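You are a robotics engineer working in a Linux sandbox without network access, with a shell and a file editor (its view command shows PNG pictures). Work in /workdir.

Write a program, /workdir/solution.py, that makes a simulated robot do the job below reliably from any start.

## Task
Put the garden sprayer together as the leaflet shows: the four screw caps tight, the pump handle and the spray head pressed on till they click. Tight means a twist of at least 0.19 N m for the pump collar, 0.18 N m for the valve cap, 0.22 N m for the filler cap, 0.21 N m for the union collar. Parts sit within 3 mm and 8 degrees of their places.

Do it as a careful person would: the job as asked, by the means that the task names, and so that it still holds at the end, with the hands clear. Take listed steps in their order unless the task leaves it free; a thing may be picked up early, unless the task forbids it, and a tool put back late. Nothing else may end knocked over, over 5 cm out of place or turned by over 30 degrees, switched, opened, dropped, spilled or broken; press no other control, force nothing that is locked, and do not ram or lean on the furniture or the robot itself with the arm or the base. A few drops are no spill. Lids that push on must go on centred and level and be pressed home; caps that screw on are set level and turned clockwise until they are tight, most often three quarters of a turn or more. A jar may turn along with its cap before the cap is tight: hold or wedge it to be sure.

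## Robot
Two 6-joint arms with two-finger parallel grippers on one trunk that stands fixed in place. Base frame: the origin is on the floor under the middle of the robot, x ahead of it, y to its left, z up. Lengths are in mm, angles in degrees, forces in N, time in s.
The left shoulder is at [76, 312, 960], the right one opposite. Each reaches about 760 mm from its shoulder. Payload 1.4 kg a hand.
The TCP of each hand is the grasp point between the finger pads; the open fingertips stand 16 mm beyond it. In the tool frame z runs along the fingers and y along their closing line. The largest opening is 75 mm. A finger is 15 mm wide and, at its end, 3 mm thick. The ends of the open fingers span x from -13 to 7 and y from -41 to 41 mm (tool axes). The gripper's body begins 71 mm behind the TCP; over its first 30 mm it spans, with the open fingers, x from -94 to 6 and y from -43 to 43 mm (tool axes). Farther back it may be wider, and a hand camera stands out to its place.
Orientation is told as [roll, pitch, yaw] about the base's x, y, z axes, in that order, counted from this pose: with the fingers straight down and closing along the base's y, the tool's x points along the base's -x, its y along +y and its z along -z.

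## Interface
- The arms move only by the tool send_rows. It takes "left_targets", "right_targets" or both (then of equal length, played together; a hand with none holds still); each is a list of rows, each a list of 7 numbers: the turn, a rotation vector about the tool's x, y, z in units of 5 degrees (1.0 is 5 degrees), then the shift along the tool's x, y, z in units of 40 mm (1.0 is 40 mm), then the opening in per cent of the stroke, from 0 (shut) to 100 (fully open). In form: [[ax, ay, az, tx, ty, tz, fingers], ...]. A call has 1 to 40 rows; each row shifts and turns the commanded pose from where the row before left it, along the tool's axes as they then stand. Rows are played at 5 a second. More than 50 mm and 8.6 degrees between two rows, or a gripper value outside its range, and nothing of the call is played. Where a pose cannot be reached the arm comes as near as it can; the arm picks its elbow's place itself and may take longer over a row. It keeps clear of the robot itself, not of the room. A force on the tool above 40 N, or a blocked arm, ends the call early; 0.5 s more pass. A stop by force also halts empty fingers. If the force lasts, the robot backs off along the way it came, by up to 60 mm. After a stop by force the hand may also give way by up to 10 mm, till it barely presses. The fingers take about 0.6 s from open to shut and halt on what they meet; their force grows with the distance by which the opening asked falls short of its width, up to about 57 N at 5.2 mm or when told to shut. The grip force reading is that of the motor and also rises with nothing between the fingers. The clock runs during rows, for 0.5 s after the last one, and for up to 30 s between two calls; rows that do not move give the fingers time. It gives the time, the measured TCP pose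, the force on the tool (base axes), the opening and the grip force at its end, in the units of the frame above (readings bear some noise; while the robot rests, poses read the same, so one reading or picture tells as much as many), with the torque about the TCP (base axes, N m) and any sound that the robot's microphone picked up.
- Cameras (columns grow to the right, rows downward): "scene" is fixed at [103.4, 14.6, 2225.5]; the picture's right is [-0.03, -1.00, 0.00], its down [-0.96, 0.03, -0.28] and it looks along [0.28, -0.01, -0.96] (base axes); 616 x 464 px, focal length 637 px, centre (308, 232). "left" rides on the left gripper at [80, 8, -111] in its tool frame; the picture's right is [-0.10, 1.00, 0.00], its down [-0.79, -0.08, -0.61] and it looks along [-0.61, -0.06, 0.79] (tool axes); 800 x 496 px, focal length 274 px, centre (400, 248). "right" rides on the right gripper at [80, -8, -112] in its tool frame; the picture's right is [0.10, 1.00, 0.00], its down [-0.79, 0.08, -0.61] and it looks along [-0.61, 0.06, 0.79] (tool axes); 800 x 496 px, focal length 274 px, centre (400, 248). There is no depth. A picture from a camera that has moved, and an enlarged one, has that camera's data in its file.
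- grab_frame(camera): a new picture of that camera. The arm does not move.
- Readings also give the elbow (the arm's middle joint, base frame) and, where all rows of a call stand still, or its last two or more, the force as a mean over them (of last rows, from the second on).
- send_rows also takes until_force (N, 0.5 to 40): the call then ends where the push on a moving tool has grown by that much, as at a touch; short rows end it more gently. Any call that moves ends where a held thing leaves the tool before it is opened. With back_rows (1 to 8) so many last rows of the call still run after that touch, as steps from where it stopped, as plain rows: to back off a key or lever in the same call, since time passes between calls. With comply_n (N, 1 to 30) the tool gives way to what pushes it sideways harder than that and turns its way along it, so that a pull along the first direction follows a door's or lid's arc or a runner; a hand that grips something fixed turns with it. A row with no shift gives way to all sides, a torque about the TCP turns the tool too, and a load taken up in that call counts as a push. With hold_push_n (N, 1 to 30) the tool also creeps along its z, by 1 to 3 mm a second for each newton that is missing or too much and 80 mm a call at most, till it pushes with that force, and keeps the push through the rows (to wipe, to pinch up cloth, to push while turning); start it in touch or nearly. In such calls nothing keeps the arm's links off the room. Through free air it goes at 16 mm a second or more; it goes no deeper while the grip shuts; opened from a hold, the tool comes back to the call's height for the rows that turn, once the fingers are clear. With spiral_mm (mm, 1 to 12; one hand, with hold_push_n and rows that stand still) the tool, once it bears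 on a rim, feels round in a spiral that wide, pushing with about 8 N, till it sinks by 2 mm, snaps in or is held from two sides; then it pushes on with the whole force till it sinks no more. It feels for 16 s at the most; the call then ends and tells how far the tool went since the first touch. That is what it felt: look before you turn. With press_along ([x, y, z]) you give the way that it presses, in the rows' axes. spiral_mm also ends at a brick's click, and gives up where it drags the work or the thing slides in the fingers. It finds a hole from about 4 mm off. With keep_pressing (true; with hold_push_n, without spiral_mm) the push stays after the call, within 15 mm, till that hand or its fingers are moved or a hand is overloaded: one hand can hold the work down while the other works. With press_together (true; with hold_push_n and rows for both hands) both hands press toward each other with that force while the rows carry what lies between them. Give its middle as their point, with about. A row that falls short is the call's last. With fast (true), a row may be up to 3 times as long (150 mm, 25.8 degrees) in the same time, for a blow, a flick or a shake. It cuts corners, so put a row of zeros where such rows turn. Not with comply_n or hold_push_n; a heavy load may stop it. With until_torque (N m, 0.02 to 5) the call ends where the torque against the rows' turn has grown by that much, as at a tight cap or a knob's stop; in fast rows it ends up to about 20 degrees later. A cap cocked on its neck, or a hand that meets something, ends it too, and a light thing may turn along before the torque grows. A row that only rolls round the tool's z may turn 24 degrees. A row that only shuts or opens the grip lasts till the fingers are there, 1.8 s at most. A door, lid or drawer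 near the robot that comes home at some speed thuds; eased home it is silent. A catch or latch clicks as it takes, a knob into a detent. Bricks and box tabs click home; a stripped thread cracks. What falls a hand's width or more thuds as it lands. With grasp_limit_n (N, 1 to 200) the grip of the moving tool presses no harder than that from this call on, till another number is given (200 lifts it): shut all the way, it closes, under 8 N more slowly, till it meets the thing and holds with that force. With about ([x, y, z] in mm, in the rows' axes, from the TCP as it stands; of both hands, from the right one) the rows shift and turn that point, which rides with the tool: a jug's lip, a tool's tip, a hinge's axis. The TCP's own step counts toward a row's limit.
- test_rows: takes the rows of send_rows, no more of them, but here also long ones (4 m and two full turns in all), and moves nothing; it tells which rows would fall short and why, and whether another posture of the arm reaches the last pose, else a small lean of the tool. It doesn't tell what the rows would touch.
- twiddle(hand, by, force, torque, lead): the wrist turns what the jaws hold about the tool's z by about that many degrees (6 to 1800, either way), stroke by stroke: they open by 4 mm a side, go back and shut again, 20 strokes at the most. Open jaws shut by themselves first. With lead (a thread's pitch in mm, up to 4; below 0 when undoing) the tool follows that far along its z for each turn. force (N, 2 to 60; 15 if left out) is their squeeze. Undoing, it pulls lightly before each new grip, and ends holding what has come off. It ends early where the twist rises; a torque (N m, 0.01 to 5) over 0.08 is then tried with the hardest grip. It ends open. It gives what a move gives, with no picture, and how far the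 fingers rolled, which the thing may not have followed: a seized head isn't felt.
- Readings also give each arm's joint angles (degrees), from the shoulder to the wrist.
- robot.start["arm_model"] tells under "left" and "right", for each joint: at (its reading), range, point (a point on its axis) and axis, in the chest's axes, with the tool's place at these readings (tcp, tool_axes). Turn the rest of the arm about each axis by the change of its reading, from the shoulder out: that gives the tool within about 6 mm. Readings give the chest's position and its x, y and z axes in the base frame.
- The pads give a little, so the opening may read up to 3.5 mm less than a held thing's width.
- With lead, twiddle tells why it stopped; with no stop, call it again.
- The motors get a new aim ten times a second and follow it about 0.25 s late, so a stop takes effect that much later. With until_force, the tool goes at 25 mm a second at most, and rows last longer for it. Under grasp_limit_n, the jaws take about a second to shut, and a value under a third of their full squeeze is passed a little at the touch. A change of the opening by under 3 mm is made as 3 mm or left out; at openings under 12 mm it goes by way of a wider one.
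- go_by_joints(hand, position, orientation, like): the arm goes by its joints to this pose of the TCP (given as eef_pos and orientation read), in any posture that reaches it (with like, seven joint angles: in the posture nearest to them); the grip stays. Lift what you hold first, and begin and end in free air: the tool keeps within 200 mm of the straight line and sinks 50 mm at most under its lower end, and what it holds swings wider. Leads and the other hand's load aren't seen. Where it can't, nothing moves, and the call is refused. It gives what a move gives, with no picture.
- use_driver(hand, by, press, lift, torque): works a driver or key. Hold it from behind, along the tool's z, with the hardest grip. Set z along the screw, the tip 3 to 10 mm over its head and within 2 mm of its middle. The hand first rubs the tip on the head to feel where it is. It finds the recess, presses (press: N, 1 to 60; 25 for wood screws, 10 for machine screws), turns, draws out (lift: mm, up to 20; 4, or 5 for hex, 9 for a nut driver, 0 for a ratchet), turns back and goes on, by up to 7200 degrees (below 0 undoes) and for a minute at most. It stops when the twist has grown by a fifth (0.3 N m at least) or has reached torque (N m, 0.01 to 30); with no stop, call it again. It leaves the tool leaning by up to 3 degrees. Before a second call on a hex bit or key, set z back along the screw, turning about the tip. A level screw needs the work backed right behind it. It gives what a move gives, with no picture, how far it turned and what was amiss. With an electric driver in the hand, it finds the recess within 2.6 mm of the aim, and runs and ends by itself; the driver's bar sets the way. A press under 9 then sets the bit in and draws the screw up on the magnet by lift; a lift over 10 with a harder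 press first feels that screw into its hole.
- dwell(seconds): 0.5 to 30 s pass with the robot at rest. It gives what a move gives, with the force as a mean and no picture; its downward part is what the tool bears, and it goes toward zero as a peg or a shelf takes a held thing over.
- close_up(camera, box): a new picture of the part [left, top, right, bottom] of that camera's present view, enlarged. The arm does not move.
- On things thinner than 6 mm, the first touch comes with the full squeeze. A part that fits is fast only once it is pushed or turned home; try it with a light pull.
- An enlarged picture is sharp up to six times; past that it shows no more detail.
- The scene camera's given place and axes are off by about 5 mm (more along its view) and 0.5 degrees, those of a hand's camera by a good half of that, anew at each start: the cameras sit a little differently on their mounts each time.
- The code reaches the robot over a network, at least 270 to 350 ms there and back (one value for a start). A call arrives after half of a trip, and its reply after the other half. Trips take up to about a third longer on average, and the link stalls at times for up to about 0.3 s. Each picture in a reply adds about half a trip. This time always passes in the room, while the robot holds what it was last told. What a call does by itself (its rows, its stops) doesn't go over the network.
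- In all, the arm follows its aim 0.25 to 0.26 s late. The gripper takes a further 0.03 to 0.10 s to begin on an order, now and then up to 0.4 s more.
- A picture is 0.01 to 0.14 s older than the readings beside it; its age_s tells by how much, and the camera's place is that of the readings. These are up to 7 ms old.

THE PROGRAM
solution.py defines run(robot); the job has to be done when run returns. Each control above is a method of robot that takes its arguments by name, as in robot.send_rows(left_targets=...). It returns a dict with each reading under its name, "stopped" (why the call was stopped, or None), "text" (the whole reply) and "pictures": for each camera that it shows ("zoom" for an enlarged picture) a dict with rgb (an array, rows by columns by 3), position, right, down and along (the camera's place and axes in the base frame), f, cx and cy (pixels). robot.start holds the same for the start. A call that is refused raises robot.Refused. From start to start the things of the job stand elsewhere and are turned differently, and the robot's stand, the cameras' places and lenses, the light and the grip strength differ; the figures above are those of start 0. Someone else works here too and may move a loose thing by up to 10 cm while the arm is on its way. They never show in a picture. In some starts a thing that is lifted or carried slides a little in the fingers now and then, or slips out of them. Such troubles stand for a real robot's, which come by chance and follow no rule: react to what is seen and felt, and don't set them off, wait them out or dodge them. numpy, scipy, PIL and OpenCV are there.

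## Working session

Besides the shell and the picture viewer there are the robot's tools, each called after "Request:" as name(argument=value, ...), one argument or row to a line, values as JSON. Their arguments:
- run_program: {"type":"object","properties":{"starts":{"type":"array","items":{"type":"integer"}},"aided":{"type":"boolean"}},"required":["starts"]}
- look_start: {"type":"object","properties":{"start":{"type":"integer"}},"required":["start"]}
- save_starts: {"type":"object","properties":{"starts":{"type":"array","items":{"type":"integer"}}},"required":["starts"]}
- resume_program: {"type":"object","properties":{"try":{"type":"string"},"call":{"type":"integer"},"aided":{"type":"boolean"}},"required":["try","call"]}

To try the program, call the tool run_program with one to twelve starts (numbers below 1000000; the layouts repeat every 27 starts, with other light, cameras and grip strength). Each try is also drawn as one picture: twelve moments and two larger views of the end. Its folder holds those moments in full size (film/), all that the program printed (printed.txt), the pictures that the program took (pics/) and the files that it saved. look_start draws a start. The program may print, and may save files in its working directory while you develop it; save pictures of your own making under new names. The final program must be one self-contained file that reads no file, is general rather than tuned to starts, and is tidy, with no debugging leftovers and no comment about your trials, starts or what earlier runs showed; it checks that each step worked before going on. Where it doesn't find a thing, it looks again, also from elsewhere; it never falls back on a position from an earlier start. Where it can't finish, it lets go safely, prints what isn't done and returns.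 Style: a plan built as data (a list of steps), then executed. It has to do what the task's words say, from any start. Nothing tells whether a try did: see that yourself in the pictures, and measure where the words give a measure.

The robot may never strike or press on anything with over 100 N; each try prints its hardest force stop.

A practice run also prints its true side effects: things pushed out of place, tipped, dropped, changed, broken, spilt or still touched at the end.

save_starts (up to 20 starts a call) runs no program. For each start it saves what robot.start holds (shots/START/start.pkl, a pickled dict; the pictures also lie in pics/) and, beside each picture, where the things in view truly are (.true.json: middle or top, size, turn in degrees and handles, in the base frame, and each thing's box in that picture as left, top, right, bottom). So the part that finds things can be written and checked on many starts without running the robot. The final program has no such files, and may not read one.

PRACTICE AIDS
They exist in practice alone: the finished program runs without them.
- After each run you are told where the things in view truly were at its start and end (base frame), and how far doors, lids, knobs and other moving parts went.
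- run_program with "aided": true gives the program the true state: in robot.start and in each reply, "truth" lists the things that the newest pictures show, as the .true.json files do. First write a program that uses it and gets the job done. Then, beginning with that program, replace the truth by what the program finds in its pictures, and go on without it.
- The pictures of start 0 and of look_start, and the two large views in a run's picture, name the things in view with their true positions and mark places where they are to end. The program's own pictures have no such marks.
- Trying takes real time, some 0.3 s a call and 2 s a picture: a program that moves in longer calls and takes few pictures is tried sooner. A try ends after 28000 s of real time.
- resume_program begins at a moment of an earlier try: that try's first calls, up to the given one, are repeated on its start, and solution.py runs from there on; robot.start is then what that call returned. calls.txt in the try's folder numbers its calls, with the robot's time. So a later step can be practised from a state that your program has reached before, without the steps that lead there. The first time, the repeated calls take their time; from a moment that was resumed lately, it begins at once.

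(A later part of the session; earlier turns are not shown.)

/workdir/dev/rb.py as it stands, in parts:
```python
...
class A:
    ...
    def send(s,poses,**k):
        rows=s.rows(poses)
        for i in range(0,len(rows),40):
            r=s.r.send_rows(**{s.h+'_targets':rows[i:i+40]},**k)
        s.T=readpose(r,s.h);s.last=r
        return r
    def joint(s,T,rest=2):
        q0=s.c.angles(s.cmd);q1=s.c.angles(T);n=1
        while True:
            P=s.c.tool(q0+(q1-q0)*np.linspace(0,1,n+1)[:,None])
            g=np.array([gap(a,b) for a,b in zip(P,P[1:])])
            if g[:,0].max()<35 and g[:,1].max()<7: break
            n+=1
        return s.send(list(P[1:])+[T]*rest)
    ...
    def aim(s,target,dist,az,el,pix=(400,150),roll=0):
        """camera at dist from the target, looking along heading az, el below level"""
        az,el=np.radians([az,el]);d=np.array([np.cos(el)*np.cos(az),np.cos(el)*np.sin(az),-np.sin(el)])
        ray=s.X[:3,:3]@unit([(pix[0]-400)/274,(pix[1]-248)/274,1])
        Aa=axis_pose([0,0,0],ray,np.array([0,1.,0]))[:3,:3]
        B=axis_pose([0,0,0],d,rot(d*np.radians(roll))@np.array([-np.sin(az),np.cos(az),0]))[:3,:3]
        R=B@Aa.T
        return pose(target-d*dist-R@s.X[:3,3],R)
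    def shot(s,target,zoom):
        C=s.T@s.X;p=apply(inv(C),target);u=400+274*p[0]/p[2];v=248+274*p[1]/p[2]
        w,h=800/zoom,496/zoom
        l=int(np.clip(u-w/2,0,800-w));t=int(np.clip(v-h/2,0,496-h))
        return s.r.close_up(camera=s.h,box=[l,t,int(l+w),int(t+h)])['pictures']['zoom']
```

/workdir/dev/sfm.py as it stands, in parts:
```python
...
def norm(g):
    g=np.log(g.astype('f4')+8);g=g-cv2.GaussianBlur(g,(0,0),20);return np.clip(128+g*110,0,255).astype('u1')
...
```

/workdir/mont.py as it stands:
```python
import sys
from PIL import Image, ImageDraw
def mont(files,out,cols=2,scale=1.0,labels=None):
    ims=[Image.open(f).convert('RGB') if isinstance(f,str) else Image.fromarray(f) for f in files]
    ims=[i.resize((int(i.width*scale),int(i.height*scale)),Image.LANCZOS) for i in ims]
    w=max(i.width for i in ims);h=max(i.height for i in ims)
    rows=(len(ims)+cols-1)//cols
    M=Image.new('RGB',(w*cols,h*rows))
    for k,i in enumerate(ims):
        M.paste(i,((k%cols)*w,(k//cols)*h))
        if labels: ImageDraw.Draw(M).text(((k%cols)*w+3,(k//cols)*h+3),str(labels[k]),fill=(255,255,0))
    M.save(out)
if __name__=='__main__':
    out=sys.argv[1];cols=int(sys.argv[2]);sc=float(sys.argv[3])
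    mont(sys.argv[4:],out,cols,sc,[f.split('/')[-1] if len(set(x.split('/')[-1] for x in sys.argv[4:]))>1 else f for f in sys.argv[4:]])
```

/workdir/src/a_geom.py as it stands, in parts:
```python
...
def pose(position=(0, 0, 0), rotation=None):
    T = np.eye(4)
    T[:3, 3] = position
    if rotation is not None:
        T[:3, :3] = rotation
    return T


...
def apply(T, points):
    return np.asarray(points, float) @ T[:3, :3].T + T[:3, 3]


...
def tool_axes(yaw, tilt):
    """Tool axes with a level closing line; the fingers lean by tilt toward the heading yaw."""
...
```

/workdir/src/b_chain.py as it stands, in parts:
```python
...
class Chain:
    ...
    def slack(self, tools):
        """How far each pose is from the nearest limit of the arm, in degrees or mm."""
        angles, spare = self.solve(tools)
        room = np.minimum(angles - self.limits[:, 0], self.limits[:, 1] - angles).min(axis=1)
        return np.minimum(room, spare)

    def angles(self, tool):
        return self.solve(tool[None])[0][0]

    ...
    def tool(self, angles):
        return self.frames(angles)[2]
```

View /tmp/a.png

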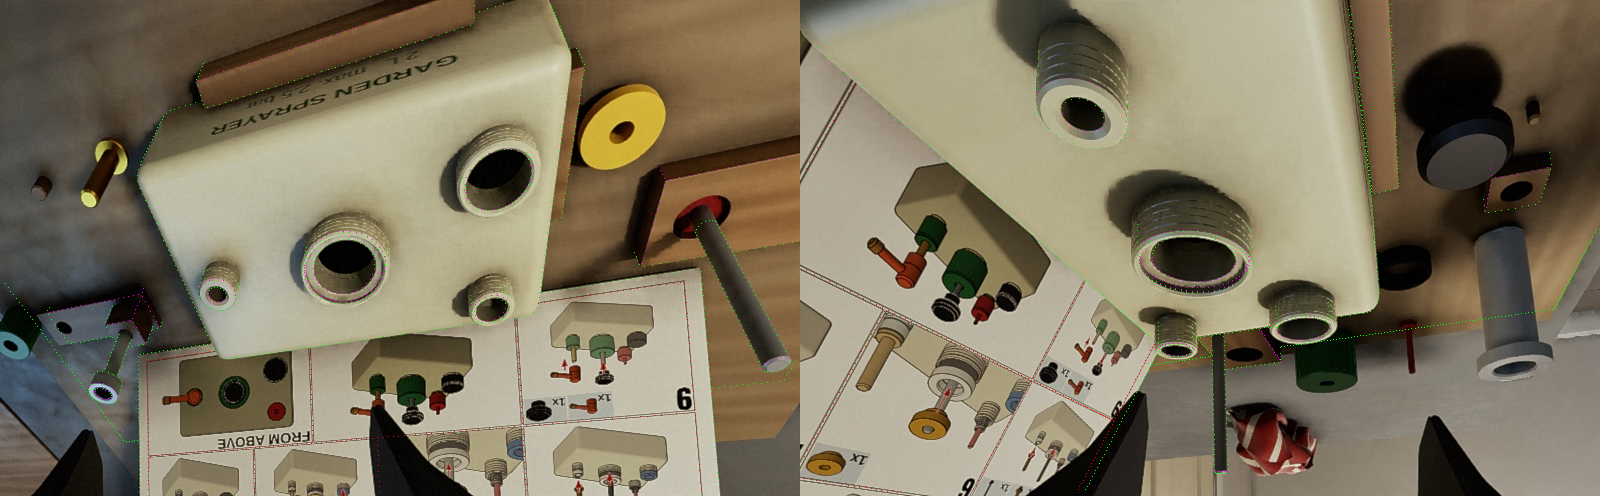

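```bash
cd /workdir; cat > solution.py <<'E'
import sys; sys.path.insert(0,'/workdir/dev')
from rb import *
PTS=np.array([[0,0,18],[0,45,18],[0,-45,18],[95,0,-111],[80,0,-90],[80,20,-130],[80,-20,-130],[-94,43,-71],[-94,-43,-71],[6,65,-71],[6,-65,-71],[-44,0,-200.],[0,0,-166],[-84,0,-166],[-44,45,-166],[-44,-45,-166]])
def run(robot):
    tr={t['name']:t for t in robot.start['truth']}
    tank=np.array(tr['piston rod']['centre'])+[-60,-195,0];tank[2]=856
    arms={h:A(robot,h) for h in('left','right')}
    home={h:pose([260,460*(1 if h=='left' else -1),1030],TOOL_DOWN) for h in arms}
    for h in arms: arms[h].joint(home[h])
    rng=np.random.default_rng(1);log=[]
    cyl=[(np.array(t['centre']),max(t['size'][:2])/2 if t['tilt']<10 else max(t['size'])/2+5,t['foot_top_z'][1]) for t in tr.values() if 'size' in t and t['name']!='sprayer tank']
    def clear(Ps):
        W=np.concatenate([apply(p,PTS) for p in Ps])
        if W[:,2].min()<812 or ((W[:,0]<170)&(W[:,2]<940)).any(): return False
        d=W-tank
        if ((abs(d[:,0])<110)&(abs(d[:,1])<145)&(W[:,2]<895)).any(): return False
        if ((d[:,0]>106+(W[:,2]-762)*.577-45)&(abs(d[:,1])<255)&(W[:,2]<1070)).any(): return False
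        return not any(((np.hypot(*(W-c)[:,:2].T)<r+45)&(W[:,2]<z+35)).any() for c,r,z in cyl)
    def path(a,q0,q1): return a.c.tool(q0+(q1-q0)*np.linspace(0,1,25)[:,None])
    def visit(a,T):
        q0=a.c.angles(a.cmd);q1=a.c.angles(T)
        if clear(path(a,q0,q1)): return a.joint(T,3)
        for k in range(200):
            m=(q0+q1)/2+rng.normal(size=6)*20;M=a.c.tool(m)
            if a.c.slack(M[None])[0]>8 and gap(a.c.tool(a.c.angles(M)),M)[0]<1 and abs(a.c.angles(M)-m).max()<1 and clear(path(a,q0,m)) and clear(path(a,m,q1)):
                a.joint(M,0);return a.joint(T,3)
    def rec(a,tag,target,zs,**k):
        log.append(dict(h=a.h,tag=tag,T=a.T,X=a.X,target=target,pics=[a.shot(target,z) for z in zs],open=a.last[a.h+'_gripper_width'],**k))
    jobs=[('tank',tank,2,e,300) for e in(30,45,60,70,40,55)]
    for h,a in arms.items():
        todo=list(jobs)
        for n,t in tr.items():
            if 'size' in t and n!='sprayer tank' and (t['centre'][1]>tank[1])==(h=='left'):
                if NAMES and n not in NAMES: continue
                for e in(14,35,65): todo.append((n,np.array(t['centre']),min(6,6*62/max(t['size'])),e,200))
        if not NAMES:
          for n,(x,y) in dict(pump=(0,0),valve=(42,76),filler=(-30,76),union=(0,-76)).items():
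            if (y>0)==(h=='left'):
                for e in(14,40,75): todo.append((n,tank+[x,y,-6],6,e,190))
        for n,c,z,e,dist in todo:
            for k in range(3000):
                T=a.aim(c,dist+k*.03,rng.uniform(-150,150),e+k*.004,(rng.uniform(350,450),rng.uniform(110,160)),rng.uniform(-30,30))
                if a.c.slack(T[None])[0]>8 and clear([T]):
                    C=(T@a.X)[:3,3];ray=c+(C-c)*np.linspace(.15,1,40)[:,None]
                    if n in tr and (any(((np.hypot(*(ray-cc)[:,:2].T)<r+25)&(ray[:,2]<zz+10)).any() for cc,r,zz in cyl if np.linalg.norm(cc-c)>1) or ((abs(ray-tank)[:,0]<90)&(abs(ray-tank)[:,1]<125)&(ray[:,2]<860)).any()): continue
                    r=visit(a,T)
                    if r: break
            else: print('no view',n,e);continue
            if r['stopped']: print(r['stopped']);return
            rec(a,n,c,[2] if n=='tank' else [1,z])
        visit(a,home[h])
    if not NAMES:
        L,R=arms['left'],arms['right']
        for yaw,tilt in((0,0),(-90,0),(80,0),(-90,70)):
            L.joint(pose([370,130,1010],tool_axes(yaw,tilt)),3)
            for g in(100,0):
                L.g=g;L.send([L.cmd]*4);c=apply(L.T,[-10,0,-60])
                R.joint(R.aim(c,330,85,3,(400,120)),3)
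                rec(R,'grip',c,[2,3.5] if g else[3.5],other=L.T,oopen=L.last['left_gripper_width'])
                if yaw==0: rec(L,'own',apply(L.T,[0,0,-10]),[1,2.2])
            R.joint(home['right'])
    pickle.dump(dict(log=log,tank=tank,start=robot.start),open('log.pkl','wb'))
NAMES=[]
E
```

```text
(no output)
```

Request:
run_program(
  starts=[57],
  aided=true,
)

```text
start 57: the program ran to its end; ended at 550 s after 278 calls; force stops 0; side effects: none; picture: runs/006_start57/film.png
truly, at the start (base frame, mm): neck seal middle [365.0, 197.0, 768.0], turned -90.0 degrees; pump barrel middle [300.0, 188.0, 808.0], turned 47.0 degrees; piston rod middle [510.0, 212.0, 832.0], turned -90.0 degrees; guide bush middle [450.0, 161.0, 770.0], turned -146.0 degrees; valve pin middle [362.0, 300.0, 786.0], turned -44.0 degrees; valve spring middle [281.0, 285.0, 772.0], turned 100.0 degrees; filler sieve middle [259.0, -26.0, 783.0], turned -126.0 degrees; dip tube middle [510.0, -173.0, 811.0], turned -90.0 degrees; brass riser middle [392.0, -125.0, 793.0], turned 52.0 degrees; pump collar middle [440.0, 314.0, 783.0], turned -94.0 degrees; pump handle middle [334.0, 70.0, 777.0], turned 39.0 degrees; valve cap middle [247.0, 62.0, 775.0], turned -150.0 degrees; filler cap middle [266.0, -234.0, 774.0], turned -43.0 degrees; union collar middle [502.0, -285.0, 778.0], turned 83.0 degrees; spray head middle [372.0, -279.0, 773.0], turned 106.0 degrees; sprayer tank middle [450.0, 17.0, 809.0], turned -90.0 degrees
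truly, at the end (base frame, mm): neck seal middle [365.0, 197.0, 768.0], turned -90.0 degrees; pump barrel middle [300.0, 188.0, 808.0], turned 47.0 degrees; piston rod middle [510.0, 212.0, 832.0], turned -90.0 degrees; guide bush middle [450.0, 161.0, 770.0], turned -146.0 degrees; valve pin middle [362.0, 300.0, 786.0], turned -44.0 degrees; valve spring middle [281.0, 285.0, 772.0], turned 100.0 degrees; filler sieve middle [259.0, -26.0, 783.0], turned -126.0 degrees; dip tube middle [510.0, -173.0, 811.0], turned -90.0 degrees; brass riser middle [392.0, -125.0, 793.0], turned 52.0 degrees; pump collar middle [440.0, 314.0, 783.0], turned -94.0 degrees; pump handle middle [334.0, 70.0, 777.0], turned 39.0 degrees; valve cap middle [247.0, 62.0, 775.0], turned -150.0 degrees; filler cap middle [266.0, -234.0, 774.0], turned -43.0 degrees; union collar middle [502.0, -285.0, 778.0], turned 83.0 degrees; spray head middle [372.0, -279.0, 773.0], turned 106.0 degrees; sprayer tank middle [450.0, 17.0, 809.0], turned -90.0 degrees
no view pump handle 14
no view valve cap 14
no view tank 70
```

```bash
cd /workdir; python3 - <<'E'
import pickle,glob
from mont import mont
L=pickle.load(open(glob.glob('runs/*_start57/log.pkl')[-1],'rb'))['log']
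print([(i,l['tag']) for i,l in enumerate(L)])
G=[l for l in L if l['tag']=='grip']
mont([l['pics'][0]['rgb'] for l in G[::2]]+[G[1]['pics'][0]['rgb'],G[3]['pics'][0]['rgb']],'/tmp/a.png',2,.85)
E
```

```text
[(0, 'tank'), (1, 'tank'), (2, 'tank'), (3, 'tank'), (4, 'tank'), (5, 'tank'), (6, 'neck seal'), (7, 'neck seal'), (8, 'neck seal'), (9, 'pump barrel'), (10, 'pump barrel'), (11, 'pump barrel'), (12, 'piston rod'), (13, 'piston rod'), (14, 'piston rod'), (15, 'guide bush'), (16, 'guide bush'), (17, 'guide bush'), (18, 'valve pin'), (19, 'valve pin'), (20, 'valve pin'), (21, 'valve spring'), (22, 'valve spring'), (23, 'valve spring'), (24, 'pump collar'), (25, 'pump collar'), (26, 'pump collar'), (27, 'pump handle'), (28, 'pump handle'), (29, 'valve cap'), (30, 'valve cap'), (31, 'valve'), (32, 'valve'), (33, 'valve'), (34, 'filler'), (35, 'filler'), (36, 'filler'), (37, 'tank'), (38, 'tank'), (39, 'tank'), (40, 'tank'), (41, 'tank'), (42, 'filler sieve'), (43, 'filler sieve'), (44, 'filler sieve'), (45, 'dip tube'), (46, 'dip tube'), (47, 'dip tube'), (48, 'brass riser'), (49, 'brass riser'), (50, 'brass riser'), (51, 'filler cap'), (52, 'filler cap'), (53, 'filler cap'), (54, 'union collar'), (55, 'union collar'), (56, 'union collar'), (57, 'spray head'), (58, 'spray head'), (59, 'spray head'), (60, 'pump'), (61, 'pump'), (62, 'pump'), (63, 'union'), (64, 'union'), (65, 'union'), (66, 'grip'), (67, 'own'), (68, 'grip'), (69, 'own'), (70, 'grip'), (71, 'grip'), (72, 'grip'), (73, 'grip'), (74, 'grip'), (75, 'grip')]
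```

View /tmp/a.png

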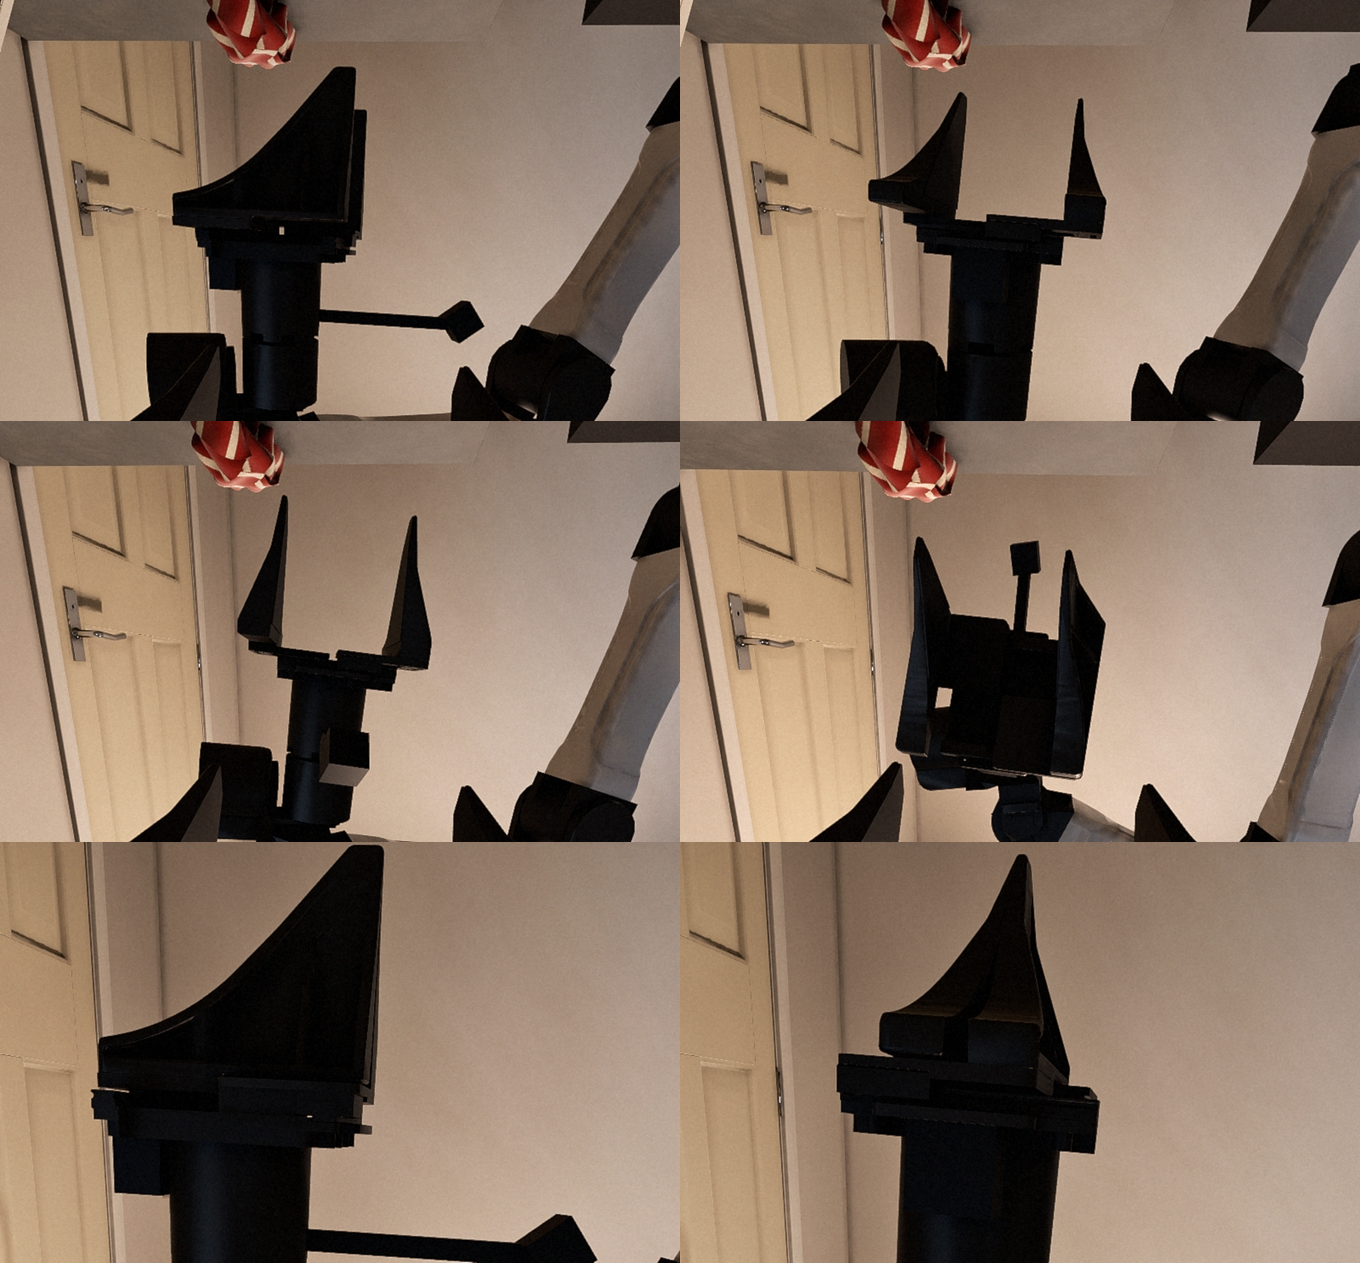

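```bash
cd /workdir && ls -la . src dev runs && wc -l src/* dev/*.py && cat src/a_geom.py src/b_chain.py
```

```text
.:
total 40
drwxr-xr-x  8 agent agent 4096 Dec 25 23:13 .
drwxr-xr-x 22 root  root  4096 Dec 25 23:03 ..
drwxr-xr-x  3 agent agent 4096 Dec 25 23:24 dev
-rw-r--r--  1 agent agent  835 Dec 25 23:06 mont.py
drwxr-xr-x  2 agent agent 4096 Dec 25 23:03 pics
drwxr-xr-x  8 agent agent 4096 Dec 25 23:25 runs
drwxr-xr-x 36 agent agent 4096 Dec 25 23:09 shots
-rw-r--r--  1 agent agent 3983 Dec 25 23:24 solution.py
drwxr-xr-x  3 agent agent 4096 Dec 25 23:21 src
drwxr-xr-x  3 agent agent 4096 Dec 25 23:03 start0

dev:
total 224780
drwxr-xr-x 3 agent agent      4096 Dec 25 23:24 .
drwxr-xr-x 8 agent agent      4096 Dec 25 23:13 ..
-rw-r--r-- 1 agent agent      1999 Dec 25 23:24 P9.pkl
drwxr-xr-x 2 agent agent      4096 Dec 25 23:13 __pycache__
-rw-r--r-- 1 agent agent      2461 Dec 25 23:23 pfit.py
-rw-r--r-- 1 agent agent      2472 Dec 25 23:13 rb.py
-rw-r--r-- 1 agent agent    493275 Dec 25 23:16 ref.png
-rw-r--r-- 1 agent agent 114801185 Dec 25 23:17 sfm.pkl
-rw-r--r-- 1 agent agent      4320 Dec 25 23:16 sfm.py
-rw-r--r-- 1 agent agent 114801219 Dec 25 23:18 sfm2.pkl
-rw-r--r-- 1 agent agent       906 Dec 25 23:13 t1.py
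-rw-r--r-- 1 agent agent       602 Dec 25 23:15 t2.py
-rw-r--r-- 1 agent agent       733 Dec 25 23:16 t3.py
-rw-r--r-- 1 agent agent      1150 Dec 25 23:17 t4.py
-rw-r--r-- 1 agent agent      1894 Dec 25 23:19 t5.py
-rw-r--r-- 1 agent agent      1540 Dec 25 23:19 t6.py
-rw-r--r-- 1 agent agent       862 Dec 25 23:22 t7.py
-rw-r--r-- 1 agent agent      1582 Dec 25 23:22 t8.py
-rw-r--r-- 1 agent agent      2641 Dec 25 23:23 t9.py
-rw-r--r-- 1 agent agent      1407 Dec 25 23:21 viz.py

runs:
total 32
drwxr-xr-x 8 agent agent 4096 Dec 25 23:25 .
drwxr-xr-x 8 agent agent 4096 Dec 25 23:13 ..
drwxr-xr-x 4 agent agent 4096 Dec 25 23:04 001_start0
drwxr-xr-x 4 agent agent 4096 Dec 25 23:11 004_start0
drwxr-xr-x 4 agent agent 4096 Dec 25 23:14 005_start13
drwxr-xr-x 4 agent agent 4096 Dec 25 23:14 005_start28
drwxr-xr-x 4 agent agent 4096 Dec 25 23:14 005_start30
drwxr-xr-x 4 agent agent 4096 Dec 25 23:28 006_start57

src:
total 48
drwxr-xr-x 3 agent agent  4096 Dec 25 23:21 .
drwxr-xr-x 8 agent agent  4096 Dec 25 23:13 ..
drwxr-xr-x 2 agent agent  4096 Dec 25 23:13 __pycache__
-rw-r--r-- 1 agent agent  2607 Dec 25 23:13 a_geom.py
-rw-r--r-- 1 agent agent  4693 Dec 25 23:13 b_chain.py
-rw-r--r-- 1 agent agent 10236 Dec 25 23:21 c_solids.py
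-rw-r--r-- 1 agent agent 10280 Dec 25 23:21 d_fit.py
      0 src/__pycache__
     90 src/a_geom.py
     90 src/b_chain.py
    205 src/c_solids.py
    200 src/d_fit.py
     39 dev/pfit.py
     49 dev/rb.py
     76 dev/sfm.py
     20 dev/t1.py
     12 dev/t2.py
     14 dev/t3.py
     21 dev/t4.py
     31 dev/t5.py
     20 dev/t6.py
     17 dev/t7.py
     24 dev/t8.py
     29 dev/t9.py
     25 dev/viz.py
    962 totalwc: src/__pycache__: Is a directory
```

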